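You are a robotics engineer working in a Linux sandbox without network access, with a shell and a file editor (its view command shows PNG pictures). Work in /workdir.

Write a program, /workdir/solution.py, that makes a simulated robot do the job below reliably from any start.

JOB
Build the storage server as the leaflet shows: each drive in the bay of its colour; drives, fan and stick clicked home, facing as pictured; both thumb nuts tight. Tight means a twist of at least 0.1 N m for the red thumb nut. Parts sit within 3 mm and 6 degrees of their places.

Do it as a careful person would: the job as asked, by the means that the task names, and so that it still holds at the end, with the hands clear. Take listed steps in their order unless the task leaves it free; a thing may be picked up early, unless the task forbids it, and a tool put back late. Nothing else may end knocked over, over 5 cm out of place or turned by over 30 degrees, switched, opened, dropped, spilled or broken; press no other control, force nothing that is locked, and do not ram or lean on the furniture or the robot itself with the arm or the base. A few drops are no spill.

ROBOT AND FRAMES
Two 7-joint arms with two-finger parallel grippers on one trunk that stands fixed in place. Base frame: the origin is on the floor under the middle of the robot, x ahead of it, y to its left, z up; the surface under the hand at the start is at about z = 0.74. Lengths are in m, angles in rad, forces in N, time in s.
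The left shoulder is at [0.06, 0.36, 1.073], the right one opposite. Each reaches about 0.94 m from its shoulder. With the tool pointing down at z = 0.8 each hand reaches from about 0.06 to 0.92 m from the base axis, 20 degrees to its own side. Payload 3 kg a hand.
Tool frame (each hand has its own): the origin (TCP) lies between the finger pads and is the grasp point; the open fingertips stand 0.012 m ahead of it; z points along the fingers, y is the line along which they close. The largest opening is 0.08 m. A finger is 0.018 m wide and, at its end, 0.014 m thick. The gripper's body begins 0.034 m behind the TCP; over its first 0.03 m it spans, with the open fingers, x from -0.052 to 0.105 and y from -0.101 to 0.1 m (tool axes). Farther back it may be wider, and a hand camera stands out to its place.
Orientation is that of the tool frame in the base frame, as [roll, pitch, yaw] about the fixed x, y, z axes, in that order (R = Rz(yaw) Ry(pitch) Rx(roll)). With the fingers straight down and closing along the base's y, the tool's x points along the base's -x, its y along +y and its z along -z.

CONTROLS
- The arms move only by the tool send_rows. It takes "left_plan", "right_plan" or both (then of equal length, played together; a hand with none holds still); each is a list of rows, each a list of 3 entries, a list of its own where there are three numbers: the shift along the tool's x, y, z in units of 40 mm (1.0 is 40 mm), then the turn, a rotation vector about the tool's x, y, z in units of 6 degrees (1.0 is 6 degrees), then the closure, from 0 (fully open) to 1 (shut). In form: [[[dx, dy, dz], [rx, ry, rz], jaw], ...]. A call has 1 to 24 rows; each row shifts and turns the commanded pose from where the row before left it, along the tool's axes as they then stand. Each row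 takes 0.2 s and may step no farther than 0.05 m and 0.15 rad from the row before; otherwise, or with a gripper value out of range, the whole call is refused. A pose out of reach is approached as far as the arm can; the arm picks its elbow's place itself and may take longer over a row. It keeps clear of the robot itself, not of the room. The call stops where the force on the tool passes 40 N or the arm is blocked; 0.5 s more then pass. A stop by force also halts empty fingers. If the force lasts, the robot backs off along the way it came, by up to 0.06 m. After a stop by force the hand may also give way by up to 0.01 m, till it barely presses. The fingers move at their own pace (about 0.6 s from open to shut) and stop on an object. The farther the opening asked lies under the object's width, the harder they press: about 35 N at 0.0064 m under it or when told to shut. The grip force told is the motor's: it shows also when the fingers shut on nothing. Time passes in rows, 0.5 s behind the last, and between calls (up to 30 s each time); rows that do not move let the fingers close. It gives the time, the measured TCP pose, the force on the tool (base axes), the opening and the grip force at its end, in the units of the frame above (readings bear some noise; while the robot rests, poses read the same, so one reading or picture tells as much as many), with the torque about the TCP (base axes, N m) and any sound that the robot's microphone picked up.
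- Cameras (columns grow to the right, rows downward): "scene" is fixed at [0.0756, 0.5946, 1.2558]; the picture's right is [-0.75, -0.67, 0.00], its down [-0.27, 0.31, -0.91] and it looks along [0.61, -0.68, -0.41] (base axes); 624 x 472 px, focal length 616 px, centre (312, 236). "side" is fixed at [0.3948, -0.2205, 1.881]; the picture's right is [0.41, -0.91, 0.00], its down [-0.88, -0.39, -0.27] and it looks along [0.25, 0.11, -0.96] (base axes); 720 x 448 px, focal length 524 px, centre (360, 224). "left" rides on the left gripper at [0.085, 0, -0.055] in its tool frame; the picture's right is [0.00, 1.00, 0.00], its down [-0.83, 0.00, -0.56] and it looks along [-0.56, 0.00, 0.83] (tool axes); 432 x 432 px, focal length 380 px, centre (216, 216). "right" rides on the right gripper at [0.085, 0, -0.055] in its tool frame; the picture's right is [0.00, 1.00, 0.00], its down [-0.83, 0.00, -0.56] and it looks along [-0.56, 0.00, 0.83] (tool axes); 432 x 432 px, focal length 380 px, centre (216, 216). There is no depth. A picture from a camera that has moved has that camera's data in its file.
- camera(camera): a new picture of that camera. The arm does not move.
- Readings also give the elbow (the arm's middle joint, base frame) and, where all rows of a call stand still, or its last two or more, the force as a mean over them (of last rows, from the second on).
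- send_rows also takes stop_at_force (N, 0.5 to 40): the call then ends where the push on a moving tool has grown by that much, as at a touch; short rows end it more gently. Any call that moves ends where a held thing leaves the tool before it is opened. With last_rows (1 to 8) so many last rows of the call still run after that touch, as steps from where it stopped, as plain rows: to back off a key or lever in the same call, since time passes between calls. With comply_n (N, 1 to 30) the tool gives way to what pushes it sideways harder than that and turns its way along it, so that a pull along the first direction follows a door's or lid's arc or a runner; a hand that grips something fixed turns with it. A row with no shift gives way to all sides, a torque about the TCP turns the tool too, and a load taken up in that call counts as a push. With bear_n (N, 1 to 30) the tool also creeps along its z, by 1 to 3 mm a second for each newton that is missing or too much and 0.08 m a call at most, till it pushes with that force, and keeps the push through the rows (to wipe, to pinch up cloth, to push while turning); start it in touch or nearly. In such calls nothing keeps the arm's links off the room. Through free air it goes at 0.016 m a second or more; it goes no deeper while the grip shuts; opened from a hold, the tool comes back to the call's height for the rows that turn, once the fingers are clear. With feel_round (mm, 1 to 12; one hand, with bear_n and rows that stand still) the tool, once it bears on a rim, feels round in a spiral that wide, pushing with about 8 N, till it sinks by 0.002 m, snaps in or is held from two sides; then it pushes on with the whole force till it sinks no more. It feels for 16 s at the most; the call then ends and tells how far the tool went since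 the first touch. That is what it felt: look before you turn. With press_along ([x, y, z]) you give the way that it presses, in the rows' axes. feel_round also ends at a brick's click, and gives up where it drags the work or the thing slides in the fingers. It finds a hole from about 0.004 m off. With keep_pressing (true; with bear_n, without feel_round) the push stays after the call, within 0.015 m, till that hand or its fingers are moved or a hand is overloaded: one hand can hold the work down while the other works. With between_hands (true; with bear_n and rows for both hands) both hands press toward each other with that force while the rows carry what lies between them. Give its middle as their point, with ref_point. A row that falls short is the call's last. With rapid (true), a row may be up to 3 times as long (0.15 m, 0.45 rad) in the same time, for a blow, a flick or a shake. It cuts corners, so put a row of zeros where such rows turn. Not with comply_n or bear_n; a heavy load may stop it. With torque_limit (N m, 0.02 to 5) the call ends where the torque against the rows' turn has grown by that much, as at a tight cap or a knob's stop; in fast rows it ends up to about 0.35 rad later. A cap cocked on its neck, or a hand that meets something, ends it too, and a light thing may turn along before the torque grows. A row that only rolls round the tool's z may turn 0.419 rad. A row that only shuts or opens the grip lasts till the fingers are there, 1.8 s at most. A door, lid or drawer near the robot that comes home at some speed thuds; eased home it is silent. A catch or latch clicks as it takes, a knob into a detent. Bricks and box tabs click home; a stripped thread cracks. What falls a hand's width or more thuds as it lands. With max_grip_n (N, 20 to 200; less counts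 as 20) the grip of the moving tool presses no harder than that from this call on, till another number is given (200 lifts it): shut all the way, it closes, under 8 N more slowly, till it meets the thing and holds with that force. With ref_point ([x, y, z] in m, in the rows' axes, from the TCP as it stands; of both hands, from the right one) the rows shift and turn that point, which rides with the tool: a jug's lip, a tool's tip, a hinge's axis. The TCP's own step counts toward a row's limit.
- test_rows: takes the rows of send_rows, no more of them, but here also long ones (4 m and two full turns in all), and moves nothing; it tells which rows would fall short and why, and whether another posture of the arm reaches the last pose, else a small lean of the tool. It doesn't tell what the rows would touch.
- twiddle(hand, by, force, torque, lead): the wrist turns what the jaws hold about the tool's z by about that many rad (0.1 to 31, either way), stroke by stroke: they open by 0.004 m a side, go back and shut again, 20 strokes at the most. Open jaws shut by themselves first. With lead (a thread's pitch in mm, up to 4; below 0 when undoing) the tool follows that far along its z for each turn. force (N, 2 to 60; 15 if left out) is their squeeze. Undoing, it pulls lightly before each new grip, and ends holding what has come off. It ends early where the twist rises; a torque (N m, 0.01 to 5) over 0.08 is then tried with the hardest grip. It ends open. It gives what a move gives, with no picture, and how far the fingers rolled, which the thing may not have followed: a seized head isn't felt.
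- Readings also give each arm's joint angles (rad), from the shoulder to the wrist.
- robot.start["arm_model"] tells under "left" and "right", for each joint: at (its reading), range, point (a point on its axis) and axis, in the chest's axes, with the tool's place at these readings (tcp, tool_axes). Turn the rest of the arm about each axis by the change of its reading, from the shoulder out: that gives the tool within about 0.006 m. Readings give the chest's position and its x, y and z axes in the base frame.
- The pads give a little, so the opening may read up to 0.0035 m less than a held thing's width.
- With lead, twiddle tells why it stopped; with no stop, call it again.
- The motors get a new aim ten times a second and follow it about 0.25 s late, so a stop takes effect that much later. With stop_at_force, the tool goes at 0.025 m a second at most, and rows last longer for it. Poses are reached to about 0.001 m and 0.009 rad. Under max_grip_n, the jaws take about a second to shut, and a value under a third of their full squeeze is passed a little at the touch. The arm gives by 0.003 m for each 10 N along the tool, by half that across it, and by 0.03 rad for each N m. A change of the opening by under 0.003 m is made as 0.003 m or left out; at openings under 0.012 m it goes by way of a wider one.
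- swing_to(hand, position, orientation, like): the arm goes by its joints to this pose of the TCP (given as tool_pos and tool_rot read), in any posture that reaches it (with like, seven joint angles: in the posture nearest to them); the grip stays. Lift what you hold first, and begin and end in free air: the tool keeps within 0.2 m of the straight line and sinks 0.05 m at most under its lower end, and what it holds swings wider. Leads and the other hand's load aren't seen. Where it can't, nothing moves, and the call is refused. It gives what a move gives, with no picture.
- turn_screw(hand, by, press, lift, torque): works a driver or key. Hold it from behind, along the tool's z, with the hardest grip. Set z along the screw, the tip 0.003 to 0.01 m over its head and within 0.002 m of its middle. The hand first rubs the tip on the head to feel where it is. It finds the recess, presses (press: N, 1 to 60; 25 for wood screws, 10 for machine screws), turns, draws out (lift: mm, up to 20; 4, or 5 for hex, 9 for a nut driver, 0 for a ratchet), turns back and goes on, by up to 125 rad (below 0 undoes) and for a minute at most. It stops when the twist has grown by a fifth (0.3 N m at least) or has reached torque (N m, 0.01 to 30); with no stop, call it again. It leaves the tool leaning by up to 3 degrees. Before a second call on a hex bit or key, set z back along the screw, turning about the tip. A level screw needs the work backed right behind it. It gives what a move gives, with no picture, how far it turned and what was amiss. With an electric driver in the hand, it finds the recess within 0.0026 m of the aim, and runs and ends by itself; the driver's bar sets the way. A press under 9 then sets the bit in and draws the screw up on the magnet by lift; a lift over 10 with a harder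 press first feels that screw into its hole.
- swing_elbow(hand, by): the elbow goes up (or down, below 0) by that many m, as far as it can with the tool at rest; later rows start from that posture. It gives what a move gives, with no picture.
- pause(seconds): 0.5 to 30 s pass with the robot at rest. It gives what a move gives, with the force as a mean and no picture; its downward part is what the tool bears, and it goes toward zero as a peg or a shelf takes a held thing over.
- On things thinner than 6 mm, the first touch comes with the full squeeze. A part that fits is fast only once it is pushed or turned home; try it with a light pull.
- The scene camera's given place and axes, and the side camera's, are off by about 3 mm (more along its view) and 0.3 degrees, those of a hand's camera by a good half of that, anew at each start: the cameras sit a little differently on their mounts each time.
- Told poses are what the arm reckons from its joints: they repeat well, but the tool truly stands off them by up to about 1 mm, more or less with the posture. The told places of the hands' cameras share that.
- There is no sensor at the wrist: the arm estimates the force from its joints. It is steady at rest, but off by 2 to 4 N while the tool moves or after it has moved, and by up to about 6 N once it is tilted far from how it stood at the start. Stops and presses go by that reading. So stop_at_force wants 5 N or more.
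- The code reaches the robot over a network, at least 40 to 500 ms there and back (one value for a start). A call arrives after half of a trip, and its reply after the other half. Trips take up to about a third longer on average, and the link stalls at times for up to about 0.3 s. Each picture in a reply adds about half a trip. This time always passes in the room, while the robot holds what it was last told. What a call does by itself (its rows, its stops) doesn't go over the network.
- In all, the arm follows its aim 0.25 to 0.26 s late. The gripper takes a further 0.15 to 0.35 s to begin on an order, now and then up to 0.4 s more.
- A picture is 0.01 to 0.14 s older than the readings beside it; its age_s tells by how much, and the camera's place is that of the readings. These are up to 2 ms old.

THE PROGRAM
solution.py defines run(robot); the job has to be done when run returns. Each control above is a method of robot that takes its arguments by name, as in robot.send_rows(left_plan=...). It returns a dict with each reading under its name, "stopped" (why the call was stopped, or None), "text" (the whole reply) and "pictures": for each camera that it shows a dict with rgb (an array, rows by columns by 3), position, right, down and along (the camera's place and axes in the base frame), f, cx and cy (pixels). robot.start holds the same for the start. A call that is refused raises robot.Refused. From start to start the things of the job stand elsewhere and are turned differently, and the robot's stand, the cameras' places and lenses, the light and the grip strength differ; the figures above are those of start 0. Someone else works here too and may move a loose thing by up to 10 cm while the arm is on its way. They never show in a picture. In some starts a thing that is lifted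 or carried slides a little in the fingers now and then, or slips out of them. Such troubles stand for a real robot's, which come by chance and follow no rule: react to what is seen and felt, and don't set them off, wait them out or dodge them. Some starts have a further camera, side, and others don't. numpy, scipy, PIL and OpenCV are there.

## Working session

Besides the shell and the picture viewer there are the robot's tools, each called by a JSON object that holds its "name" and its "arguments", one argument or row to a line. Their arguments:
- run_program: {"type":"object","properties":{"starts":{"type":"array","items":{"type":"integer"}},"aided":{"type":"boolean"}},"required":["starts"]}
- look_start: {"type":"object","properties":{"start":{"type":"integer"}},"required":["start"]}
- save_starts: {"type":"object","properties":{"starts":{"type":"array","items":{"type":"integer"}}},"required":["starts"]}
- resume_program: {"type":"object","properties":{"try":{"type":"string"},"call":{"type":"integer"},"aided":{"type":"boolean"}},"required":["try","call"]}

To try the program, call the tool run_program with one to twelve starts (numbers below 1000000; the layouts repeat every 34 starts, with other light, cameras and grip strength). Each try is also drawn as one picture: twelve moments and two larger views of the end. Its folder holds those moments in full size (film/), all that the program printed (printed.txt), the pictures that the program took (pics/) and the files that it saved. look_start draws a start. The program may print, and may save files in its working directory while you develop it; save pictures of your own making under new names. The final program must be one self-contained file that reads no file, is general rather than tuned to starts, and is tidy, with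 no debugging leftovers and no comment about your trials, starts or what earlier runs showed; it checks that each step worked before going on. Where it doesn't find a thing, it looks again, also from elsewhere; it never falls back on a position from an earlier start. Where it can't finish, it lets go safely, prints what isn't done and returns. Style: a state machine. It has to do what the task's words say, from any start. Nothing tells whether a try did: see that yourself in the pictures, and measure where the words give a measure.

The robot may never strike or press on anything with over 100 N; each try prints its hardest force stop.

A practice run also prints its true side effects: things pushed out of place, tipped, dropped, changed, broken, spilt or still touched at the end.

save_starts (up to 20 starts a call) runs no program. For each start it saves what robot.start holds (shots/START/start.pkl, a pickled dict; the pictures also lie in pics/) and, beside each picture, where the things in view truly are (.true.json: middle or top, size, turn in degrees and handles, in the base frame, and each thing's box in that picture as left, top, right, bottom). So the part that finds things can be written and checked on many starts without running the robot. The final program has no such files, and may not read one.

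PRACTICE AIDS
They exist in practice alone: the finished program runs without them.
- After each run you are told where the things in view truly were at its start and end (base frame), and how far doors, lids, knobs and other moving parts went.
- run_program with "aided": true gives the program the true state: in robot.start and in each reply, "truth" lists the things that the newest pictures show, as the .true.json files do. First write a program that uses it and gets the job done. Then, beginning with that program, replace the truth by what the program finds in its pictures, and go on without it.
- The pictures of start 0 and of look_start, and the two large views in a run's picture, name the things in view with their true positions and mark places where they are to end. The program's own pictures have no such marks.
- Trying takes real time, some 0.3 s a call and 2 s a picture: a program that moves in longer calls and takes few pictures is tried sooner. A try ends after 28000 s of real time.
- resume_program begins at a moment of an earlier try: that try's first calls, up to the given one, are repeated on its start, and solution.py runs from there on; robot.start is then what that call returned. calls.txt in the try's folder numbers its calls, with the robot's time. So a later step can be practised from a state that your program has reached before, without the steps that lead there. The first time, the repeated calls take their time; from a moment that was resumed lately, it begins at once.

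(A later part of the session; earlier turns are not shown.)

```bash
cd /workdir; cat src/c_see.py
```

```text
# ---------------------------------------------------------------- seeing

HUES = {"red": (0, 11), "orange": (24, 11), "yellow": (48, 13), "green": (138, 35), "blue": (214, 22), "purple": (264, 22)}
COLOURS = (*HUES, "dark", "grey", "light", "beige", "any")
RANDOM = np.random.default_rng(0)


def soft(value):
    return 0.5 + 0.5 * np.tanh(value)


def sample(image, pixels):
    """The image's values at these pixel places, of any leading shape."""
    flat = np.float32(pixels).reshape(-1, 2)
    grid = np.resize(flat, (len(flat) // 1024 + 1, 1024, 2))
    values = cv2.remap(image, grid, None, cv2.INTER_LINEAR, borderMode=cv2.BORDER_REPLICATE)
    return values.reshape(-1, *image.shape[2:])[:len(flat)].reshape(*pixels.shape[:-1], *image.shape[2:])


def line_field(image, floor):
    """For each pixel a complex number that grows with an edge's contrast, up to 1, and turns twice as fast as the edge."""
    slope = cv2.Scharr(image, -1, 1, 0, scale=1 / 32) + 1j * cv2.Scharr(image, -1, 0, 1, scale=1 / 32)
    return -(slope ** 2).sum(2) / ((np.abs(slope) ** 2).sum(2) + floor ** 2)


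def camera_pose(picture):
    axes = np.transpose([picture["right"], picture["down"], picture["along"]])
    return frame(picture["position"], Rotation.from_matrix(axes).as_matrix())


class View:
    """A picture with its camera, its colour maps, its gradients and what blocks its sight."""

    def __init__(self, picture, camera, blockers):
        self.camera, self.focal = camera, picture["f"]
        self.centre = np.array([picture["cx"], picture["cy"]]) - 0.5
        self.blockers = blockers
        rgb = cv2.GaussianBlur(np.float32(picture["rgb"]), (0, 0), 0.7) + 4
        self.size = np.array(rgb.shape[1::-1])
        plain = rgb[(np.ptp(rgb, axis=2) < 0.3 * rgb.max(2)) & (rgb.max(2) >= np.percentile(rgb.max(2), 35))]
        if len(plain):
            rgb /= np.median(plain / plain.mean(1, keepdims=True), axis=0) * np.median(plain)
        self.colours = self.colour_maps(rgb)
        self.root = np.sqrt(rgb)
        self.slopes = [cv2.Scharr(self.root, -1, *order, scale=1 / 32) for order in ((1, 0), (0, 1))]

    @property
    def eye(self):
        return self.camera[:3, 3]

    @staticmethod
    def colour_maps(rgb):
        hue, saturation, value = cv2.split(cv2.cvtColor(rgb, cv2.COLOR_RGB2HSV))
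        vivid = soft((saturation - 0.33) / 0.07) * soft((value - 0.22) / 0.06)
        maps = [vivid * soft((width - np.abs((hue - middle + 180) % 360 - 180)) / 4) for middle, width in HUES.values()]
        dark, grey = soft((0.6 - value) / 0.12), soft((0.76 - value) / 0.06)
        red, green, blue = cv2.split(cv2.GaussianBlur(rgb, (0, 0), 1.0))
        warm, light = soft(((red + green) / (2 * blue) - 1.045) / 0.035), (1 - vivid) * (1 - dark)
        return np.dstack([*maps, (1 - vivid) * dark, (1 - vivid) * grey, light, light * warm, np.ones_like(dark)])

    def project(self, points):
        local = (points - self.eye) @ self.camera[:3, :3]
        depth = np.maximum(local[..., 2], 1e-3)
        return self.centre + self.focal * local[..., :2] / depth[..., None], depth

    def rays(self, pixels):
        return np.c_[(pixels - self.centre) / self.focal, np.ones(len(pixels))] @ self.camera[:3, :3].T

    def frames(self, pixels, margin=3):
        return ((pixels > margin) & (pixels < self.size - 1 - margin)).all(-1)

    def colour_at(self, pixels, colours):
        column, row = np.moveaxis(np.clip(np.rint(pixels), 0, self.size - 1).astype(int), -1, 0)
        return self.colours[row, column, colours]

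    def open_depth(self, others):
        """How far the sight is free, for every fourth pixel."""
        columns, rows = np.meshgrid(*(np.arange(0, size + 4, 4) for size in self.size))
        rays = self.rays(np.c_[columns.ravel(), rows.ravel()])
        return Boxes.joined([self.blockers, others.grown(3 * MM)]).hit(self.eye, rays).reshape(rows.shape)

    def reaches(self, pixels, depth, free):
        """Which places lie in the picture, within its free depth."""
        column, row = np.moveaxis(np.rint(np.clip(pixels, 0, self.size) / 4).astype(int), -1, 0)
        return self.frames(pixels) & (free[row, column] > depth - 2 * MM)

    def shows(self, points, normals, blockers):
        """Which surface points lie in the picture, face the camera and are not hidden."""
        shown = self.frames(self.project(points)[0]) & ((unit(self.eye - points) * normals).sum(1) > 0.06)
        shown[shown] = Boxes.joined([self.blockers, blockers]).hit(self.eye, points[shown] - self.eye) > 1
        return shown


class Shape:
    """A thing's model in its own frame, built from parts given in mm."""

    def __init__(self, colour="any", lean=0.15 * DEG):
        self.colour, self.lean = colour, lean
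        self.solid, self.opaque = Boxes(), Boxes()
        self.edges, self.spots = np.zeros((0, 11)), np.zeros((0, 7))

    def middle(self, pose):
        """A level frame in the middle of the thing."""
        corners = self.solid.corners().reshape(-1, 3)
        return frame(place(pose, (corners.min(0) + corners.max(0)) / 2))

    def doubt(self, distance, askew=False):
        """The spread for a thing at rest whose place is known to about this distance."""
        size, lean = np.linalg.norm(self.solid.corners()[..., :2], axis=2).max(), 7 * DEG if askew else self.lean
        return [distance, distance, min(0.02 * size, 1.2 * MM) + lean * size, lean, lean, min(distance / size, 0.2)]

    def upper_spots(self, pose):
        """A choice of the coloured spots that do not face down in this pose, in the base frame."""
        spots = np.c_[place(pose, self.spots[:, :3]), self.spots[:, 3:6] @ pose[:3, :3].T, self.spots[:, 6]]
        spots = spots[(spots[:, 5] > -0.1) & (self.opaque.distance(self.spots[:, :3]) > 0)]
        kinds = [spots[spots[:, 6] == kind] for kind in np.unique(spots[:, 6])]
        return np.concatenate([kind[np.argsort(np.arange(len(kind)) * 0.618 % 1 - 0.6 * kind[:, 5])[:30]]
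                               for kind in kinds if len(kinds) == 1 or COLOURS[int(kind[0, 6])] != "any"])

    def add_edges(self, points, tangents, normal, colour, girth=0.0):
        """Edge points whose colour lies to the left of the tangent, seen from outside."""
        ways = [np.broadcast_to(way, points.shape) for way in (tangents, normal)]
        rest = np.tile([COLOURS.index(colour), girth * MM], (len(points), 1))
        self.edges = np.r_[self.edges, np.hstack([points * MM, *ways, rest])]

    def add_spots(self, points, normal, colour):
        self.spots = np.r_[self.spots, np.c_[points * MM, np.tile([*normal, COLOURS.index(colour)], (len(points), 1))]]

    def line(self, start, end, normal, colour, girth=0.0, trim=0.5):
        way = np.subtract(end, start, dtype=float)
        length = np.linalg.norm(way)
        if length > 2 * trim + 2:
            count = int(1.3 * np.sqrt(length)) + 1
            along = trim + (np.arange(count) + 0.5) / count * (length - 2 * trim)
            self.add_edges(start + along[:, None] * way / length, way / length, normal, colour, girth)

    def quad(self, corners, normal, colour, trim=0.5):
        corners = np.array(corners, float)
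        if np.cross(corners[1] - corners[0], corners[3] - corners[0]) @ normal < 0:
            corners = corners[::-1]
        for start, end in zip(corners, np.roll(corners, -1, 0)):
            self.line(start, end, normal, colour, trim=trim)
        a, b = corners[1] - corners[0], corners[3] - corners[0]
        counts = [int(np.sqrt(np.linalg.norm(side)) / 1.8) + 1 for side in (a, b)]
        self.add_spots(np.array([corners[0] + (i + 0.5) / counts[0] * a + (j + 0.5) / counts[1] * b
                                 for i, j in np.ndindex(*counts)]), normal, colour)

    def face(self, spans, axis, sign, colour, trim=0.5):
        """The face of the box with these spans that looks along an axis."""
        u, v = (axis + 1) % 3, (axis + 2) % 3
        corners = np.full((4, 3), float(spans[axis][int(sign > 0)]))
        corners[:, u], corners[:, v] = np.take(spans[u], [0, 1, 1, 0]), np.take(spans[v], [0, 0, 1, 1])
        self.quad(corners, sign * np.eye(3)[axis], colour, trim)

    def block(self, spans, inset=0.0):
        """Room that the thing takes; less the inset, it also hides what lies behind."""
        self.solid = Boxes.joined([self.solid, Boxes.spanning(spans)])
        if inset is not None:
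            self.opaque = Boxes.joined([self.opaque, Boxes.spanning(spans).grown(-(0.1 + np.array(inset)) * MM)])

    def box(self, x, y, z, colour, trim=0.5, bevel=0.0, clear=False):
        self.block((x, y, z), None if clear else bevel * 0.7)
        outer = np.array([x, y, z], float)
        inner = outer + [bevel, -bevel]
        for axis, sign in itertools.product(range(3), (-1, 1)):
            self.face(np.where(np.arange(3)[:, None] == axis, outer, inner), axis, sign, colour, trim)
        for axis, signs in itertools.product(range(3) if bevel else (), itertools.product((-1, 1), repeat=2)):
            a, b = (sign * np.eye(3)[(axis + k) % 3] for k, sign in zip((1, 2), signs))
            middle, half = inner.mean(1), np.ptp(inner, axis=1) / 2
            ends = [middle + (a + b + sign * np.eye(3)[axis]) * half for sign in (-1, 1)]
            self.quad([ends[0] + bevel * a, ends[1] + bevel * a, ends[1] + bevel * b, ends[0] + bevel * b], unit(a + b), colour)

    def pocket(self, x, y, half, z, wall, colour, mouth):
        """A walled slot round the place x, y."""
        self.box((x - half[0], x + half[0]), (y - half[1], y + half[1]), z, colour)
        self.face([(x - half[0] + wall, x + half[0] - wall), (y - half[1] + wall, y + half[1] - wall), z], 2, 1, mouth)

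    def disc(self, centre, radius, colour, axis=2, sign=1, rim=False):
        normal, u = sign * np.eye(3)[axis], np.eye(3)[(axis + 1) % 3]
        angles = np.linspace(0, 2 * np.pi, 4 * int(1.6 * np.sqrt(radius)) + 4, endpoint=False)[:, None]
        outward = np.cos(angles) * u + np.sin(angles) * np.cross(normal, u)
        self.add_edges(centre + radius * outward, np.cross(normal, outward), normal, colour)
        self.add_spots(centre + 0.55 * radius * outward[::2], normal, colour)
        if rim:
            self.add_edges(centre + radius * outward, np.cross(outward, normal), outward, colour)

    def cylinder(self, x, y, z, radius, colour):
        self.block(((x - radius, x + radius), (y - radius, y + radius), z), (0.32 * radius, 0.32 * radius, 0))
        for sign in (-1, 1):
            self.disc((x, y, z[sign > 0]), radius, colour, sign=sign, rim=sign < 0)
            self.line((x, y, z[sign > 0]), (x, y, z[sign < 0]), (0, 0, 0), colour, girth=radius)


def edges_in_sight(shape, pose, view, others):
    """The points, tangents and colours of those edges that the view shows."""
    edges = shape.edges
    points, tangents, normals = place(pose, edges[:, :3]), edges[:, 3:6] @ pose[:3, :3].T, edges[:, 6:9] @ pose[:3, :3].T
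    to_eye = unit(view.eye - points)
    normals = np.where(edges[:, 10:] > 0, to_eye, normals)
    points = points + edges[:, 10:] * unit(np.cross(tangents, to_eye))
    shown = view.shows(points, normals, Boxes.joined([others, shape.opaque.at(pose)]))
    shown &= np.linalg.norm(np.cross(tangents, to_eye), axis=1) > 0.15
    return points[shown], tangents[shown], edges[shown, 9].astype(int)


def edge_evidence(shape, pose, view, others, about, spread):
    """For each edge point in sight: how it moves across itself with the pose, and the picture's edges near it."""
    points, tangents, colours = edges_in_sight(shape, pose, view, others)
    pixels, depth = view.project(points)
    along = unit(view.project(points + MM * tangents)[0] - pixels)
    outward = np.c_[-along[:, 1], along[:, 0]]
    gradient = np.c_[view.focal * outward, -(outward * (pixels - view.centre)).sum(1)] / depth[:, None]
    gradient = gradient @ view.camera[:3, :3].T @ about[:3, :3]
    moves = np.c_[gradient, np.cross(place(inverse(about), points), gradient)] * spread
    reach = int(np.clip(2.5 * np.linalg.norm(moves, axis=1).max(initial=0), 5, 60))
    offsets = np.arange(-reach, reach + 0.1, 0.5)
    line = pixels[:, None] + offsets[:, None] * outward[:, None]
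    du, dv = (sum(sample(slope, line + side * along[:, None]) for side in (-1.5, 0, 1.5)) / 3 for slope in view.slopes)
    across = np.linalg.norm(du * outward[:, None, :1] + dv * outward[:, None, 1:], axis=2)
    aslant = np.linalg.norm(du * along[:, None, :1] + dv * along[:, None, 1:], axis=2)
    before, here, after = across[:, :-2], across[:, 1:-1], across[:, 2:]
    clear = np.maximum(here - 1.5 * aslant[:, 1:-1], 0) ** 2
    inside = view.colour_at(line[:, 1:-1] - 1.8 * outward[:, None], colours[:, None])
    weights = clear / (clear + 0.02 ** 2) * (0.2 + 0.8 * inside) * (here > before) * (here >= after) * view.frames(line[:, 1:-1], 1)
    places = offsets[1:-1] + 0.25 * np.clip((after - before) / (2 * here - before - after + 1e-9), -1, 1)
    best = np.argsort(-weights * np.exp(-(offsets[1:-1] / reach) ** 2), axis=1)[:, :6]
    return moves, np.take_along_axis(places, best, 1), np.take_along_axis(weights, best, 1)


def anneal(score, width, rounds, count):
    """The best of ever narrower random trials of six unit-spread numbers."""
    elite = np.zeros((1, 6))
    for _ in range(rounds):
        trials = np.r_[elite, elite[RANDOM.integers(len(elite), size=count)] + width * RANDOM.normal(size=(count, 6))]
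        elite = trials[np.argsort(-score(trials, width))[:count // 16]]
        width *= 0.62
    return elite[0]


def fit(shape, pose, views, others, about, spread):
    """Lays the model's edges on those in the pictures. The pose may err by spread in the frame about.

    Returns the pose and the share of the edges that were found."""
    spread, total = np.array(spread), np.zeros(6)
    result, share = pose, 0.0
    for width, rounds in ((1.0, 7), (0.25, 4), (0.05, 0)):
        evidence = [edge_evidence(shape, result, view, others, about, spread) for view in views]
        moves, places, weights = (np.float32(np.concatenate(part)) for part in zip(*evidence))
        if len(moves) < 8:
            return pose, 0.0
        lever = np.linalg.norm(moves, axis=1)
        firmness = 0.004 * len(moves)

        def score(trials, width):
            misses = (np.float32(trials) @ moves.T)[:, None] - places.T
            blur = np.maximum(0.4 * width * lever, 0.9)
            return (weights.T / (1 + (misses / blur) ** 2)).max(1).sum(1) - firmness * ((total + trials) ** 2).sum(1)

        step = anneal(score, width, rounds, 400)
        for _ in range(8):
            misses = places - (moves @ step)[:, None]
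            pull = weights * np.exp(-misses ** 2 / 1.6)
            pull *= pull / (pull.sum(1, keepdims=True) + 1e-9)
            step += np.linalg.solve((moves.T * pull.sum(1)) @ moves + firmness * np.eye(6),
                                    moves.T @ (pull * misses).sum(1) - firmness * (total + step))
        share = float((weights * np.exp(-misses ** 2 / 3)).max(1).mean())
        total += step
        result = about @ twist(total * spread) @ inverse(about) @ pose
    return result, share


def colour_match(spots, turns, places, views, depths, expected=False):
    """How well the pictures bear out a thing's colours, for many poses given by their turns and places.

    Unless the thing is expected there, a colour that is out of sight counts against it."""
    points = spots[:, :3] @ turns.transpose(0, 2, 1) + places[:, None]
    normals = spots[:, 3:6] @ turns.transpose(0, 2, 1)
    colours = spots[:, 6].astype(int)
    agree, seen = np.zeros((2, *points.shape[:2]))
    for view, free in zip(views, depths):
        pixels, depth = view.project(points)
        weight = np.clip(3 * (unit(view.eye - points) * normals).sum(2), 0, 1) * view.reaches(pixels, depth, free)
        agree += weight * view.colour_at(pixels, colours)
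        seen += weight
    kinds = colours[:, None] == np.unique(colours)
    in_sight = np.minimum(seen, 1) @ kinds / kinds.sum(0)
    borne, trust = (agree @ kinds) / (seen @ kinds + 1e-6), in_sight / (in_sight + 0.15) + 1e-6
    if expected:
        return np.exp(np.average(np.log(0.05 + borne), 1, trust)) * trust.max(1)
    return np.exp(np.log(0.05 + borne * trust).mean(1))


def colour_guesses(shape, rest, views, taken, depths):
    """Poses, lying in the way rest, that put the thing's colours where the pictures show them."""
    spots, level = shape.upper_spots(rest), lowest(shape.solid.at(rest)) + 5 * MM
    colour = COLOURS.index(shape.colour)
    anchors = spots[spots[:, 6] == colour]
    anchors = anchors[anchors[:, 5] >= anchors[:, 5].max() - 0.5]

    def match(trials):
        turns = Rotation.from_rotvec(trials[:, 2:] * UP).as_matrix()
        free = taken.distance(np.c_[trials[:, :2], np.full(len(trials), level)]) > 0
        return colour_match(spots, turns, np.c_[trials[:, :2], np.zeros(len(trials))], views, depths) * (1 + free)

    seeds = [np.array([[0.7, 0, 0]])]
    for view, free in zip(views, depths):
        pixels = np.argwhere(view.colours[..., colour] > 0.7)[:, ::-1]
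        if len(pixels):
            pixels = pixels[RANDOM.integers(len(pixels), size=4000)]
            rays, anchor = view.rays(pixels), anchors[RANDOM.integers(len(anchors), size=len(pixels))]
            depth = (anchor[:, 2] - view.eye[2]) / rays[:, 2]
            yaw = RANDOM.uniform(-np.pi, np.pi, len(pixels))
            offset = (anchor[:, 0] + 1j * anchor[:, 1]) * np.exp(1j * yaw)
            trials = np.c_[view.eye[:2] + depth[:, None] * rays[:, :2] - np.c_[offset.real, offset.imag], yaw]
            seeds.append(trials[(depth > 0) & view.reaches(pixels, depth, free)][:1200])
    seeds = np.concatenate(seeds)
    seeds = seeds[np.argsort(-match(seeds))]
    size = np.linalg.norm(spots[:, :2], axis=1).max()
    scale = np.array([0.12 * size + 2 * MM] * 2 + [0.5])
    guesses = []
    while len(seeds) and len(guesses) < 4:
        seed = seeds[0]
        best = seed + scale * anneal(lambda trials, _: match(seed + scale * trials[:, :3]), 1.0, 7, 200)[:3]
        guesses.append(shift(*best[:2]) @ turn(z=best[2]) @ rest)
        seeds = seeds[np.linalg.norm(seeds[:, :2] - seed[:2], axis=1) > 0.6 * size + 5 * MM]
    return guesses


def unexplained(view, colour, known, others, free):
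    """The picture's lines that are no edges of the known things, and its free depth without their patches of this colour."""
    drawn, free = np.zeros((*view.size[::-1], 2), np.float32), free.copy()
    for shape, pose in known:
        points, tangents, _ = edges_in_sight(shape, pose, view, others)
        for start, end in zip(*(view.project(points + side * tangents)[0] for side in (-6 * MM, 6 * MM))):
            doubled = np.exp(2j * np.arctan2(*(end - start)[::-1]))
            cv2.line(drawn, np.int32(start + 0.5), np.int32(end + 0.5), (doubled.real, doubled.imag), 4)
        for pixel, depth in zip(*view.project(place(pose, shape.spots[shape.spots[:, 6] == colour, :3]))):
            cv2.circle(free, np.int32(pixel / 4 + 0.5), int(9 * MM * view.focal / depth / 4) + 1, 0, -1)
    lines = line_field(view.root, 0.02)
    lines = np.dstack([lines.real, lines.imag])
    return lines * ((drawn * unit(lines)).sum(2, keepdims=True) < 0.7), free


def tumbled_guesses(shape, views, depths, known, others):
    """Poses of any lean at which the thing accounts for colours and lines that the known things don't."""
    colour = COLOURS.index(shape.colour)
    lines, depths = zip(*(unexplained(view, colour, known, others, free) for view, free in zip(views, depths)))
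    spots, edges = (RANDOM.permutation(part[shape.opaque.distance(part[:, :3]) > 0])[:count]
                    for part, count in ((shape.spots[shape.spots[:, 6] == colour], 50), (shape.edges, 140)))
    hub, corners = spots[:, :3].mean(0), shape.solid.corners().reshape(-1, 3)
    size = np.linalg.norm(corners - hub, axis=1).max()

    def support(points, normals):
        """For each view: the pixels of these points, and which of them are in sight."""
        for view, free in zip(views, depths):
            pixels, depth = view.project(points)
            yield view, pixels, (((view.eye - points) * normals).sum(-1) > 0.1 * depth) & view.reaches(pixels, depth, free)

    def colouring(points, normals):
        return sum(seen * (view.colour_at(pixels, colour) - 0.5) for view, pixels, seen in support(points, normals))

    def score(turns, places, width):
        turns = turns.as_matrix().transpose(0, 2, 1)
        marks = colouring((spots[:, :3] - hub) @ turns + places[:, None], spots[:, 3:6] @ turns).mean(1)
        points, tangents, blur = (edges[:, :3] - hub) @ turns + places[:, None], edges[:, 3:6] @ turns, 1 + 4 * width
        for field, (view, pixels, seen) in zip(lines, support(points, edges[:, 6:9] @ turns)):
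            u, v = np.moveaxis(unit(view.project(points + MM * tangents)[0] - pixels), -1, 0)
            found = sample(cv2.GaussianBlur(field, (0, 0), blur) * blur, pixels)
            marks += 2 * (seen * (np.clip(found[..., 0] * (u * u - v * v) + found[..., 1] * 2 * u * v, 0, 1) - 0.1)).mean(1)
        sunk = BENCH_Z - ((corners - hub) @ turns[..., 2:]).min((1, 2)) - places[:, 2]
        return marks - np.maximum(sunk / size - 0.2 * width, 0)

    places = [np.array([[0.7, 0, BENCH_Z]])]
    for view in views:
        rays = view.rays(RANDOM.permutation(np.argwhere(view.colours[..., colour] > 0.7)[:, ::-1])[:1500].repeat(10, 0))
        places.append(view.eye + rays * (BENCH_Z + RANDOM.uniform(0, 0.17, (len(rays), 1)) - view.eye[2]) / rays[:, 2:])
    places = np.concatenate(places)
    odds = np.exp(4 * colouring(places, UP))
    places, turns = places[RANDOM.choice(len(places), 8000, p=odds / odds.sum())], Rotation.random(8000, RANDOM)
    places -= turns.apply(RANDOM.choice(spots[:, :3], 8000) - hub)
    brood = 1
    for width in 0.85 ** np.arange(18):
        marks = score(turns, places, width).reshape(-1, brood)
        leaders = (marks.argmax(1) + brood * np.arange(len(marks)))[np.argsort(-marks.max(1))[:int(12 + 500 * width ** 3)]]
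        guesses = [frame(places[leader], turns[leader].as_matrix()) @ shift(*-hub) for leader in leaders[:5]]
        brood = 3000 // len(leaders)
        noise = width * RANDOM.normal(size=(len(leaders) * brood, 6)) * np.tile(np.linspace(0, 1, brood), len(leaders))[:, None]
        turns, places = Rotation.from_rotvec(0.3 * noise[:, :3]) * turns[leaders.repeat(brood)], places[leaders.repeat(brood)] + 0.08 * size * noise[:, 3:]
    return guesses


def outline_guesses(shape, yaws, views, depths):
    """Poses that put the thing's lowest edges on straight lines of the bench top as seen from above."""
    cell = 2.5 * MM
    grid = np.stack(np.meshgrid(np.arange(0.35, 1.2, cell), np.arange(-0.85, 0.7, cell), [BENCH_Z + 2 * MM], indexing="ij"), -1)[:, :, 0]
    lines, seen = 0j, 1e-3
    for view, free in zip(views, depths):
        pixels, depth = view.project(grid)
        shown = cv2.erode(np.uint8(view.reaches(pixels, depth, free)), np.ones((5, 5)))
        lines, seen = lines - shown * line_field(sample(view.root, pixels), 0.01).conj(), seen + shown
    lines = lines / seen
    edges = shape.edges[(np.abs(shape.edges[:, 2]) < 5 * MM) & (np.abs(shape.edges[:, 5]) < 0.1)]
    points, tangents = edges[:, 0] + 1j * edges[:, 1], edges[:, 3] + 1j * edges[:, 4]
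    reach = int(np.abs(points).max() / cell) + 1
    scores = []
    for yaw in yaws:
        cells = np.rint(points * np.exp(1j * yaw) / cell) + reach * (1 + 1j)
        pattern = np.zeros((2 * reach + 1,) * 2, complex)
        np.add.at(pattern, (cells.real.astype(int), cells.imag.astype(int)), (tangents * np.exp(1j * yaw)) ** 2)
        scores.append(sum(cv2.filter2D(np.float32(part(lines)), -1, np.float32(part(pattern)), borderType=cv2.BORDER_CONSTANT)
                          for part in (np.real, np.imag)))
    best, which = np.max(scores, 0), np.argmax(scores, 0)
    peaks = np.argwhere(best == cv2.dilate(best, np.ones((15, 15))))
    peaks = sorted(map(tuple, peaks), key=lambda peak: -best[peak])[:5]
    return [shift(*grid[peak][:2], BENCH_Z) @ turn(z=yaws[which[peak]]) for peak in peaks]


def best_fit(shape, guesses, views, others, depths, expected, fallen):
    """Fits the likeliest guesses. Returns the best pose and its mark from 0 to 1."""
    def likeness(pose):
        return colour_match(shape.upper_spots(pose), np.eye(3)[None], np.zeros((1, 3)), views, depths, expected)[0]

    ranked = sorted(((likeness(pose), pose) for pose in guesses), key=lambda guess: -guess[0])
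    results = [(None, 0.0)]
    for (value, guess), askew in itertools.product(ranked[:5], {False, fallen}):
        if value > 0.8 * ranked[0][0]:
            pose, share = fit(shape, guess, views, others, shape.middle(guess), shape.doubt(5 * MM, askew))
            results.append((pose, float(np.sqrt(likeness(pose) * share)) - 0.05 * askew))
    return max(results, key=lambda result: result[1])
```

```bash
cd /workdir; cat src/f_plan.py
```

```text
# ---------------------------------------------------------------- planning

SAFE_Z = BENCH_Z + 0.175
LIFT = 12 * MM
Hold = namedtuple("Hold", "cost arm grip")
Route = namedtuple("Route", "cost poses")
Carry = namedtuple("Carry", "cost first second meeting goal final", defaults=[False])


def above(pose, boxes, height=SAFE_Z):
    """The pose, lifted until the boxes that ride with it are above this height."""
    return raised(pose, max(height - lowest(boxes.at(pose)), 0))


def joining(arm, corners):
    """Poses that lead the arm from corner to corner."""
    return [pose for a, b in zip(corners, corners[1:]) if max(apart(a, b)) > 1e-4 for pose in arm.chain.between(a, b, 0.03)]


def held(thing):
    """The hold that a hand has on the thing."""
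    return Hold(0.0, thing.carrier, Grip(inverse(thing.local), thing.carrier.width))


def cheapest(choices):
    return sorted(choices, key=lambda choice: choice.cost)


def grid(xs, ys):
    return np.stack([*np.meshgrid(xs, ys, indexing="ij"), np.zeros((len(xs), len(ys)))], -1)


def relief(boxes, points, side):
    """The heights of the boxes' tops (side 1) or undersides (side -1) over a grid on the floor."""
    eye = points.mean((0, 1)) + 200 * side * UP
    return eye[2] * (1 - boxes.hit(eye, points.reshape(-1, 3) - eye)).reshape(points.shape[:2])


def cheapest_walk(points, tolls, first, last):
    """The cheapest walk from cell to cell through a stack of grids, as its cost and the points on it."""
    steps = np.array([step for step in itertools.product((0, 1), (-1, 0, 1), (-1, 0, 1)) if any(step)])
    shape, points, tolls = tolls.shape, points.reshape(tolls.size, -1), tolls.ravel()
    neighbours = np.argwhere(np.ones(shape))[:, None] + steps
    inside = ((neighbours >= 0) & (neighbours < shape)).all(2)
    i, j = np.nonzero(inside)[0], np.ravel_multi_index(neighbours[inside].T, shape)
    lengths = np.linalg.norm(points[i] - points[j], axis=1) + 0.1 * MM
    first, last = (np.ravel_multi_index(cell, shape) for cell in (first, last))
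    costs, before = dijkstra(csr_matrix((lengths * (tolls[i] + tolls[j]), (i, j))), indices=first, return_predecessors=True)
    walk = [last]
    while walk[-1] != first:
        walk.append(before[walk[-1]])
    return costs[last], points[walk[::-1]]


class Planner:
    """Chooses hands, grips, places and paths that are in reach and touch nothing."""

    def __init__(self, world):
        self.world = world
        self.meetings = {}

    def riding(self, arm):
        """Boxes round the hand and its load, in the tool frame."""
        load = self.world.load(arm)
        return Boxes.joined([arm.hand(), *([load.shape.solid.at(load.local)] if load else [])])

    def room(self, arm, poses):
        """The least gap that the arm leaves on its way through these poses; below 0 if it can't go there."""
        joints, strain = arm.chain.solve(poses)
        if not np.isfinite(strain).all():
            return -1.0
        world, riding = self.world, self.riding(arm)
        obstacles = Boxes.joined([world.solids(world.load(arm)), world.other(arm).body()])
        return min(Boxes.joined([riding.at(pose), links]).gap(obstacles) for pose, links in zip(poses, arm.chain.links(joints)))

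    def route(self, arm, goal):
        """Poses that lead to the goal over the tops of the things, if there is a way."""
        riding, routes = self.riding(arm), []
        for height, pull in ((0, 0), (0.04, 0), (0.04, 0.08), (0.12, 0.08), (0.12, 0.2)):
            ends = [above(end, riding, SAFE_Z + height) for end in (arm.pose, goal)]
            ends = [shift(*pull * unit((arm.chain.points[0] - end[:3, 3]) * [1, 1, 0])) @ end for end in ends]
            poses = joining(arm, [arm.pose, *ends, goal]) or [goal]
            routes.append((self.room(arm, poses), poses))
            if routes[-1][0] > 15 * MM:
                break
        gap, poses = max(routes, key=lambda route: route[0])
        return poses if gap > 3 * MM else None

    def clearances(self, thing, hold, xs, ys, turns):
        """For each way that the tool is turned, the heights over a grid at which the hand and the thing, even if it slid, clear all else."""
        offsets, load = np.arange(-50, 51) * 5 * MM, thing.shape.solid.at(inverse(hold.grip.pose))
        load = load.grown(0.06 * np.linalg.norm(load.corners(), axis=2).max() - 2 * MM)
        wide = grid(*(np.arange(axis[0] + offsets[0], axis[-1] + offsets[-1] + MM, 5 * MM) for axis in (xs, ys)))
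        tops = np.maximum(relief(self.world.solids(thing).grown(4 * MM), wide, 1), BENCH_Z)
        windows = np.lib.stride_tricks.sliding_window_view(tops, (len(offsets),) * 2)[::2, ::2]
        for pose in turns:
            sunk = load.at(raised(pose, -0.15 * np.ptp(load.at(pose).corners()[..., 2])))
            wrist = Boxes(place(pose, WRIST), np.eye(3), [0.11, 0.11, 0.05])
            riding = Boxes.joined([hold.arm.hand(hold.grip.width).at(pose), wrist, load.at(pose), sunk])
            undersides = relief(riding.grown(7 * MM), grid(offsets, offsets), -1)
            yield (windows[..., undersides < 0.2] - undersides[undersides < 0.2]).max(2)

    def low_route(self, thing, hold, start, goal):
        """The way from over the start to over the goal on which a fall would do the least harm: low, in reach and far from the bench's edge."""
        chain, scale = hold.arm.chain, np.repeat([1, 0.12], 3)
        a, b = chain.span(start, goal)
        turns = np.linspace(a, b, int(chain.turning(start, goal) / 0.3) + 2) * (scale < 1)
        away = np.rint((a - b)[:2] / 0.01).astype(int)
        corner = np.minimum(away, 0) - 15
        xs, ys = (b[k] + 0.01 * (corner[k] + np.arange(abs(away[k]) + 31)) for k in (0, 1))
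        cells = grid(xs, ys)
        points = np.concatenate([cells, 0 * cells], 2) + turns[:, None, None]
        heights = np.array(list(self.clearances(thing, hold, xs, ys, map(chain.merge, np.linspace(turns[0], turns[-1], 2 * len(turns) - 1)))))
        points[..., 2] = maximum_filter1d(heights, 3, axis=0)[::2]
        ends = (0, *away - corner), (len(turns) - 1, *-corner)
        for layer, i, j in ends:
            points[layer, i, j, 2] = points[layer, i - 1:i + 2, j - 1:j + 2, 2].min()
        falls = points[..., 2] - points[..., 2].min() + 0.02
        scatter = 0.01 + 0.3 * thing.shape.solid.half.max() + 0.25 * falls
        to_edge = place(inverse(self.world.bench.pose), cells)[..., 1]
        to_limit = 0.84 - np.linalg.norm((cells - chain.points[0])[..., :2], axis=2)
        tolls = 1.5 * falls + np.exp(-np.maximum(to_edge, 0) / scatter) + np.exp(-to_limit / 0.03)
        cost, walk = cheapest_walk(points * scale, tolls, *ends)
        walk[0, :2], walk[-1, 2] = a[:2], max(walk[-1, 2], b[2])
        walk = np.r_[walk, walk[-1:]]
        heights = np.minimum(np.maximum.accumulate(np.r_[a[2], walk[:, 2]])[1:], np.maximum.accumulate(np.r_[b[2], walk[::-1, 2]])[:0:-1])
        walk = np.repeat(walk, 2, axis=0)[1:-1]
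        walk[:, 2] = np.repeat(np.maximum(heights[1:], heights[:-1]), 2)
        lengths = np.r_[0, np.cumsum(np.linalg.norm(np.diff(walk, axis=0), axis=1))]
        marks = np.linspace(0, lengths[-1], int(lengths[-1] / 0.012) + 2)
        rows = np.transpose([np.interp(marks, lengths, column) for column in walk.T]) / scale
        return Route(cost, [chain.merge(row) for row in rows])

    def holds(self, thing, pose, holds, keep_out=Boxes(), gone=()):
        """Those holds that work on the thing at this pose, coming from above, with their costs added."""
        obstacles, usable = Boxes.joined([self.world.solids(thing, *gone), keep_out]), []
        for arm in self.world.arms:
            own = [hold for hold in holds if hold.arm is arm and (pose @ hold.grip.approach)[2, 2] < -0.6]
            if not own:
                continue
            tools, ups = [pose @ hold.grip.approach for hold in own], [hold.grip.way_out(pose) for hold in own]
            over = SAFE_Z - lowest(thing.shape.solid.at(pose))
            joints, strains = arm.chain.solve(tools + [raised(tool, over, up) for tool, up in zip(tools, ups)])
            wrists = arm.chain.wrist_gaps(joints[:len(own)], obstacles)
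            for hold, tool, up, wrist, strain in zip(own, tools, ups, wrists, strains.reshape(2, -1).max(0) + 4 * np.exp(-wrists / 0.012)):
                if np.isfinite(strain) and wrist > 0:
                    hand = arm.hand(hold.grip.release).at(tool)
                    gap = Boxes.joined(hand.at(shift(*out * up)) for out in (0, 0.02, 0.045, 0.07, 0.1, 0.13)).gap(obstacles)
                    if gap > (-1.5 if thing.fallen else 0.5) * MM:
                        usable.append(hold._replace(cost=hold.cost + strain + np.exp(-gap / (4 * MM)) + 3 * max(-tool[2, 0], 0)))
        return cheapest(usable)

    def every_hold(self, grips):
        return [Hold(grip.cost, arm, grip) for arm in self.world.arms for grip in grips]

    def grasps(self, thing, pose=None, keep_out=Boxes()):
        """The holds by which the thing can be taken where it is, or at this pose."""
        return self.holds(thing, thing.pose if pose is None else pose, self.every_hold(thing.grips + thing.rescues * thing.fallen), keep_out)

    def meeting(self, thing, giver, taker):
        """A pose of the thing in the air at which one hand can take it from the other, if there is one."""
        a, b = giver.grip.pose, taker.grip.pose
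        if not -0.9 < a[:3, 2] @ b[:3, 2] < 0.7:
            return None
        taking = Boxes.joined(taker.arm.hand(taker.grip.width + 12 * MM).at(b @ shift(z=-back)) for back in (0, 0.03, 0.06))
        if taking.gap(giver.arm.hand(giver.grip.release).at(a)) < 4 * MM:
            return None
        down, across = unit(a[:3, 2] + b[:3, 2]), unit(a[:3, 2] - b[:3, 2]) * giver.arm.chain.sign
        level = frame(rotation=[np.cross(down, across), across, -down]) @ shift(*-(a[:3, 3] + b[:3, 3]) / 2)
        poses = [shift(x, 0, SAFE_Z + 0.13) @ turn(z=yaw * DEG) @ turn(y=pitch * DEG) @ level
                 for x in (0.5, 0.59, 0.68) for yaw in (0, 25, -25) for pitch in (0, -20, 20)]
        (joints_a, strain_a), (joints_b, strain_b) = (hold.arm.chain.solve([pose @ hold.grip.pose for pose in poses]) for hold in (giver, taker))
        strain = strain_a + strain_b + 4 * np.maximum(0.6 - np.minimum(joints_a, joints_b)[:, 5], 0)
        best = np.argmin(strain + 10 * (strain > 1.5) - 3 * np.array(poses)[:, 0, 3])
        if strain[best] < 1.5:
            if giver.arm.chain.links(joints_a[[best]])[0].gap(taker.arm.chain.links(joints_b[[best]])[0]) > 0.03:
                return poses[best]
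        return None

    def ends(self, thing, goals, holds, step=None):
        """Those holds that work at one of the goals, each with its goal. To tuck a thing in, the elbow needs some bend to spare."""
        holds = [hold for hold in holds if not hold.grip.snug and not hold.grip.roll and (not step or step.fits(hold.grip))]
        return [(hold, goal) for goal in goals for hold in self.holds(thing, goal, holds)
                if not (step and step.mouth) or hold.arm.chain.solve([goal @ hold.grip.pose])[0][0, 3] > 1.1]

    def handover(self, thing, givers, ends):
        """The cheapest carry from one of the givers to one of the ends by way of the other hand."""
        pairs = [Carry(giver.cost + taker.cost + 1, giver, taker, None, goal)
                 for giver in givers for taker, goal in ends if giver.arm is not taker.arm]
        for carry in cheapest(pairs):
            key = carry.first.arm, carry.first.grip, carry.second.grip
            if key not in self.meetings:
                self.meetings[key] = self.meeting(thing, carry.first, carry.second)
            if self.meetings[key] is not None:
                return carry._replace(meeting=self.meetings[key])
        return None

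    def direct(self, thing, starts, goals, step=None):
        """The cheapest carry from one of these holds to one of the goals in the same grip."""
        aligned = {Grip(start.grip.pose, start.grip.width): start for start in starts}
        ends = self.ends(thing, goals, [start._replace(grip=grip) for grip, start in aligned.items()], step)
        carries = [Carry(hold.cost + 0.3 * hold.arm.chain.turning(thing.pose @ hold.grip.pose, goal @ hold.grip.pose),
                         aligned[hold.grip], None, None, goal) for hold, goal in ends]
        return next(iter(cheapest(carries)), None)

    def carry(self, thing, starts, goals, step, keep_out):
        """The best way to a goal, or else to a free place on the bench from which the thing can go on. None if there is none."""
        every = self.every_hold(thing.grips)
        if all(start.grip.snug for start in starts):
            return self.unwedging(thing, starts, every)
        starts = [start for start in starts if not start.grip.snug]
        ends = self.ends(thing, goals, every, step)

        def finish(holds):
            return self.direct(thing, holds, goals, step) or self.handover(thing, holds, ends)

        carry = goals and finish(starts)
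        if carry:
            return carry._replace(final=True)
        if thing in self.world.nuts:
            upright = any(start.grip.pose[2, 2] < -0.75 for start in starts) or thing.pose[2, 2] > 0.9
            return (self.parking if upright else self.righting)(thing, starts, keep_out)
        stances = [[thing.upright], [thing.upright @ spin for spin in thing.alike if spin[2, 2] < 0.5]] if thing.stands else []
        if thing.fallen:
            stances.append([rest @ spin for rest in thing.rests if rest[2, 2] < 0.5 for spin in thing.alike[:2]])
        for rests, passed in itertools.product(stances, (False, True)):
            carries = []
            for spot in itertools.islice(self.free_spots(thing, keep_out), 24):
                for yaw, rest in itertools.product(FACING + np.arange(4) * np.pi / 2, rests):
                    pose = shift(*spot[:2]) @ turn(z=yaw) @ rest
                    there = self.handover(thing, starts, self.ends(thing, [pose], every)) if passed else self.direct(thing, starts, [pose])
                    onward = there and self.grasps(thing, pose, keep_out.grown(0.02))
                    onward = onward and (finish(onward) if goals else onward[0])
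                    if onward:
                        carries.append(there._replace(cost=there.cost + onward.cost))
                if len(carries) > 5:
                    break
            if carries:
                return cheapest(carries)[0]
        return self.righting(thing, starts, keep_out) if thing.poise and thing.fallen else None

    def parking(self, nut, starts, keep_out):
        """Carries a nut, low if it can, to a place from which it can be taken straight up when its turn comes."""
        starts = [start for start in starts if start.grip.pose[2, 2] < -0.6][:6]
        straight, carries = [hold for hold in self.every_hold(nut.grips) if hold.grip.straight], []
        for spot in itertools.islice(self.free_spots(nut, keep_out), 30):
            pose = shift(*spot[:2]) @ nut.upright
            onward = self.holds(nut, pose, straight, keep_out.grown(0.02), self.world.before_nuts)
            carry = onward and self.direct(nut, starts, [pose @ spin for spin in ANY_TURN[::2]])
            if carry:
                route = self.low_route(nut, carry.first, *(raised(end @ carry.first.grip.pose, LIFT) for end in (nut.pose, carry.goal)))
                unreachable = not np.isfinite(carry.first.arm.chain.solve(route.poses)[1]).all()
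                carries.append(carry._replace(cost=carry.cost + onward[0].cost + 25 * route.cost + 20 * unreachable))
            if len(carries) > 5:
                break
        return next(iter(cheapest(carries)), None)

    def righting(self, thing, starts, keep_out):
        """Sets a thing down in a free place, with the hand leaning so that it tips the best way, or else the least."""
        trials = [(start, turn(y=tilt * DEG) @ DOWN @ inverse(start.grip.pose)) for start in starts for tilt in (-27, -15, 0, 15, 27, 45, 51)]
        poise = thing.poise or (lambda pose: np.abs(pose[2, :3]).max())
        spots = list(itertools.islice(self.free_spots(thing, keep_out), 5))
        for start, pose in sorted(trials, key=lambda trial: 0.01 * trial[0].cost - poise(trial[1]))[:40]:
            hand = start.arm.hand(start.grip.release).at(pose @ start.grip.pose)
            pose = shift(*-thing.shape.middle(pose)[:2, 3], BENCH_Z - min(lowest(thing.shape.solid.at(pose)), lowest(hand) - MM)) @ pose
            for spot in spots:
                carry = self.direct(thing, [start], [shift(*spot[:2]) @ turn(z=yaw * DEG) @ pose for yaw in range(0, 360, 30)])
                if carry:
                    return carry
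        return None

    def unwedging(self, thing, starts, holds):
        """A snug grip can't let go by itself: the other hand takes the thing out of it with a deep grip, best from its top."""
        deep = [hold._replace(cost=hold.cost + hold.grip.pose[2, 2]) for hold in holds
                if not hold.grip.snug and not thing.shape.solid.clear_of(hold.grip.pose)]
        return self.handover(thing, starts, [(hold, None) for hold in deep])

    def haul(self, thing, workable):
        """A hold with the shut fingertips on the thing's top, and a free shift: the shortest to where it can be taken, else the most promising."""
        world, solid = self.world, thing.solid
        if not thing.fallen and thing not in (world.fan, world.lid, *world.nuts):
            raise Trouble(f"no way to take the {thing.name} from its rack")
        x, y = thing.shape.middle(thing.pose)[:2, 3]
        top = inverse(thing.pose) @ shift(x, y, relief(solid, grid([x], [y]), 1).item())
        tips = [Grip(top @ turn(z=yaw * DEG) @ turn(y=tilt * DEG) @ shift(-9 * MM * np.sign(tilt), 0, FINGERTIP) @ DOWN, 0, abs(tilt) / 40,
                     along_fingers=True)
                for yaw in range(0, 360, 20) for tilt in (-24, -12, 0, 12, 22, 32, 42, 50)]
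        tips = self.holds(thing, thing.pose, self.every_hold(tips))
        obstacles, solid = world.solids(thing, world.bench), solid.at(shift(z=0 if square(thing.pose) else 0.012))
        taller, options = solid.at(shift(z=0.01)), []
        for distance, angle in itertools.product(np.arange(0.04, 0.25, 0.04), np.arange(0, 360, 30) * DEG) if tips else ():
            way = distance * np.array([np.cos(angle), np.sin(angle), 0])
            goal = shift(*way) @ thing.pose
            swept = Boxes.joined(solid.at(shift(*way * part)) for part in np.linspace(0.2, 1, 9))
            edge = place(inverse(world.bench.pose), solid.at(shift(*way)).corners())
            on_bench = edge[..., 1].min() > 0 and np.abs(edge[..., 0]).max() < BENCH_HALF_WIDTH * MM
            if on_bench and swept.gap(obstacles) > min(solid.gap(obstacles) - 2 * MM, 8 * MM):
                holds = self.holds(thing, goal, self.holds(thing, shift(*way / 2) @ thing.pose, tips))
                if holds and workable(self.grasps(thing, goal)):
                    return holds[0], way
                room = min(taller.at(shift(*way)).gap(obstacles), 0.05) - max(goal[0, 3] - 0.72, 0)
                options += [(room - 0.05 * distance, hold, way) for hold in holds[:1]]
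        if not options or not thing.fallen:
            raise Trouble(f"no way to take the {thing.name}")
        return max(options, key=lambda option: option[0])[1:]

    def stranded(self, server):
        """The loose nuts that no hand could well reach past the finished server."""
        return [nut for nut in self.world.nuts if nut.carrier is None
                and not self.holds(nut, nut.pose, self.every_hold(nut.grips), server.grown(0.02), self.world.before_nuts)]

    def free_spots(self, thing, keep_out):
        """Places on the bench with room round them, the near and roomy ones first."""
        world = self.world
        rests = thing.rests if thing.fallen else [thing.upright]
        radius = max(np.linalg.norm(thing.shape.solid.at(rest).corners()[..., :2], axis=2).max() for rest in rests)
        margin = min(radius, 0.03)
        width = BENCH_HALF_WIDTH * MM - radius - 0.03
        grid = itertools.product(np.arange(-width, width, 0.02), np.arange(radius + margin, 0.36, 0.02), [2 * MM])
        spots = place(world.bench.pose, list(grid))
        room = Boxes.joined([world.solids(thing, world.bench), keep_out.grown(0.02)]).distance(spots) - radius
        spots, room = spots[room > margin / 2], room[room > margin / 2]
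        way = np.linalg.norm(spots - thing.pose[:3, 3], axis=1)
        far = np.maximum(spots[:, 0] - 0.72, 0)
        cramped = far + np.maximum(0.1 - place(inverse(world.bench.pose), spots)[:, 1], 0) + np.maximum(0.06 - keep_out.distance(spots) / 2, 0)
        spots = spots[np.argsort(way - 4 * np.minimum(room, 2 * margin) + 2 * far + 8 * thing.fallen * cramped)]
        while len(spots):
            yield spots[0]
            spots = spots[np.linalg.norm(spots - spots[0], axis=1) > 0.06]

    def stand(self):
        """Where the chassis is worked on: facing the robot, at the bench's near edge, midway between the racks."""
        world = self.world
        ends = np.sort([[pick(place(inverse(world.bench.pose), rack.solid.corners())[..., 0]) for pick in (np.min, np.max)]
                        for rack in (world.rack, world.panel_rack)], axis=None)
        return world.bench.pose @ shift(ends[1:3].mean(), 0.105)

    def slide_paths(self):
        """Ways to slide the chassis to its stand, as poses."""
        start, stand = self.world.chassis.pose, self.stand()
        a, b = np.r_[start[:2, 3], heading(start)], np.r_[stand[:2, 3], 0]
        short = wrapped(heading(stand) - a[2])
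        for angle in [short] + [short - np.sign(short) * 2 * np.pi] * int(abs(short) > 2.5):
            b[2] = a[2] + angle
            spots = [a[:2]] + [b[:2] + (x, y) for x in (0, 0.03, 0.06, 0.09) for y in (0, -0.015, 0.015)]
            for corners in [[a, b]] + [[a, np.r_[spot, a[2]], np.r_[spot, b[2]], b] for spot in spots]:
                steps = [step for p, q in zip(corners, corners[1:])
                         for step in np.linspace(p, q, int(np.linalg.norm((q - p) * [1, 1, 0.15]) / 0.008) + 2)[1:]]
                yield [start] + [shift(x, y, start[2, 3]) @ turn(z=yaw) for x, y, yaw in steps]

    def slide_path(self):
        """The way with the least in it: its poses, the loose things to move aside, and the room it sweeps."""
        world, ways = self.world, []
        for poses in self.slide_paths():
            swept = Boxes.joined(CHASSIS_BASE.at(pose) for pose in poses)
            blockers, cost = [], 0.002 * len(poses)
            for thing in world.known([world.bench, world.chassis]):
                gap = swept.gap(thing.solid)
                crowded = thing in (world.fan, *world.nuts) and CHASSIS_BASE.at(poses[-1]).gap(thing.solid) < 0.025
                if thing.carrier is None and (crowded or gap < min(8 * MM, CHASSIS_BASE.at(poses[0]).gap(thing.solid) - 2 * MM)):
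                    blockers.append(thing)
                    cost += 1 if thing in world.nuts else 3 if thing in (world.fan, world.lid) else 100
                cost += 0.2 * np.exp(-max(gap, 0) / 0.01)
            ways.append((cost, poses, blockers, swept))
        cost, *way = min(ways, key=lambda way: way[0])
        if cost > 100:
            raise Trouble("the chassis has no free way to its stand")
        return way

    def slide_hold(self, poses):
        """The hold that takes the chassis farthest along its way, and the poses that far."""
        chassis, tries = self.world.chassis, []
        obstacles = self.world.solids(chassis)
        for hold in self.holds(chassis, poses[0], self.every_hold(chassis.grips)):
            chain, hand = hold.arm.chain, hold.arm.hand(FULL_OPENING)
            tools = [pose @ hold.grip.pose for pose in poses]
            strain = chain.solve(tools)[1]
            strain[1:][np.abs(np.diff([chain.split(tool)[5] for tool in tools])) > 1] = np.inf
            count = len(list(itertools.takewhile(lambda k: strain[k] < 1.6 and hand.at(tools[k]).gap(obstacles) > 4 * MM, range(len(tools)))))
            if count > 1:
                tries.append((-min(count, 8) if hold.grip.width < 0.01 else -count, hold.cost + strain[:count].max(), hold))
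        if not tries:
            raise Trouble("the chassis is out of reach")
        count, _, hold = min(tries, key=lambda entry: (entry[2].grip.width < 0.01, *entry[:2]))
        return hold, poses[:-count]

    def entry(self, thing, goal):
        """How far over the goal the thing is still clear of everything."""
        obstacles = self.world.solids(thing)
        lifts = np.arange(0, 0.18, 2 * MM)
        return next((lift for lift in lifts if thing.shape.solid.at(raised(goal, lift)).gap(obstacles) > 4 * MM), lifts[-1])
```

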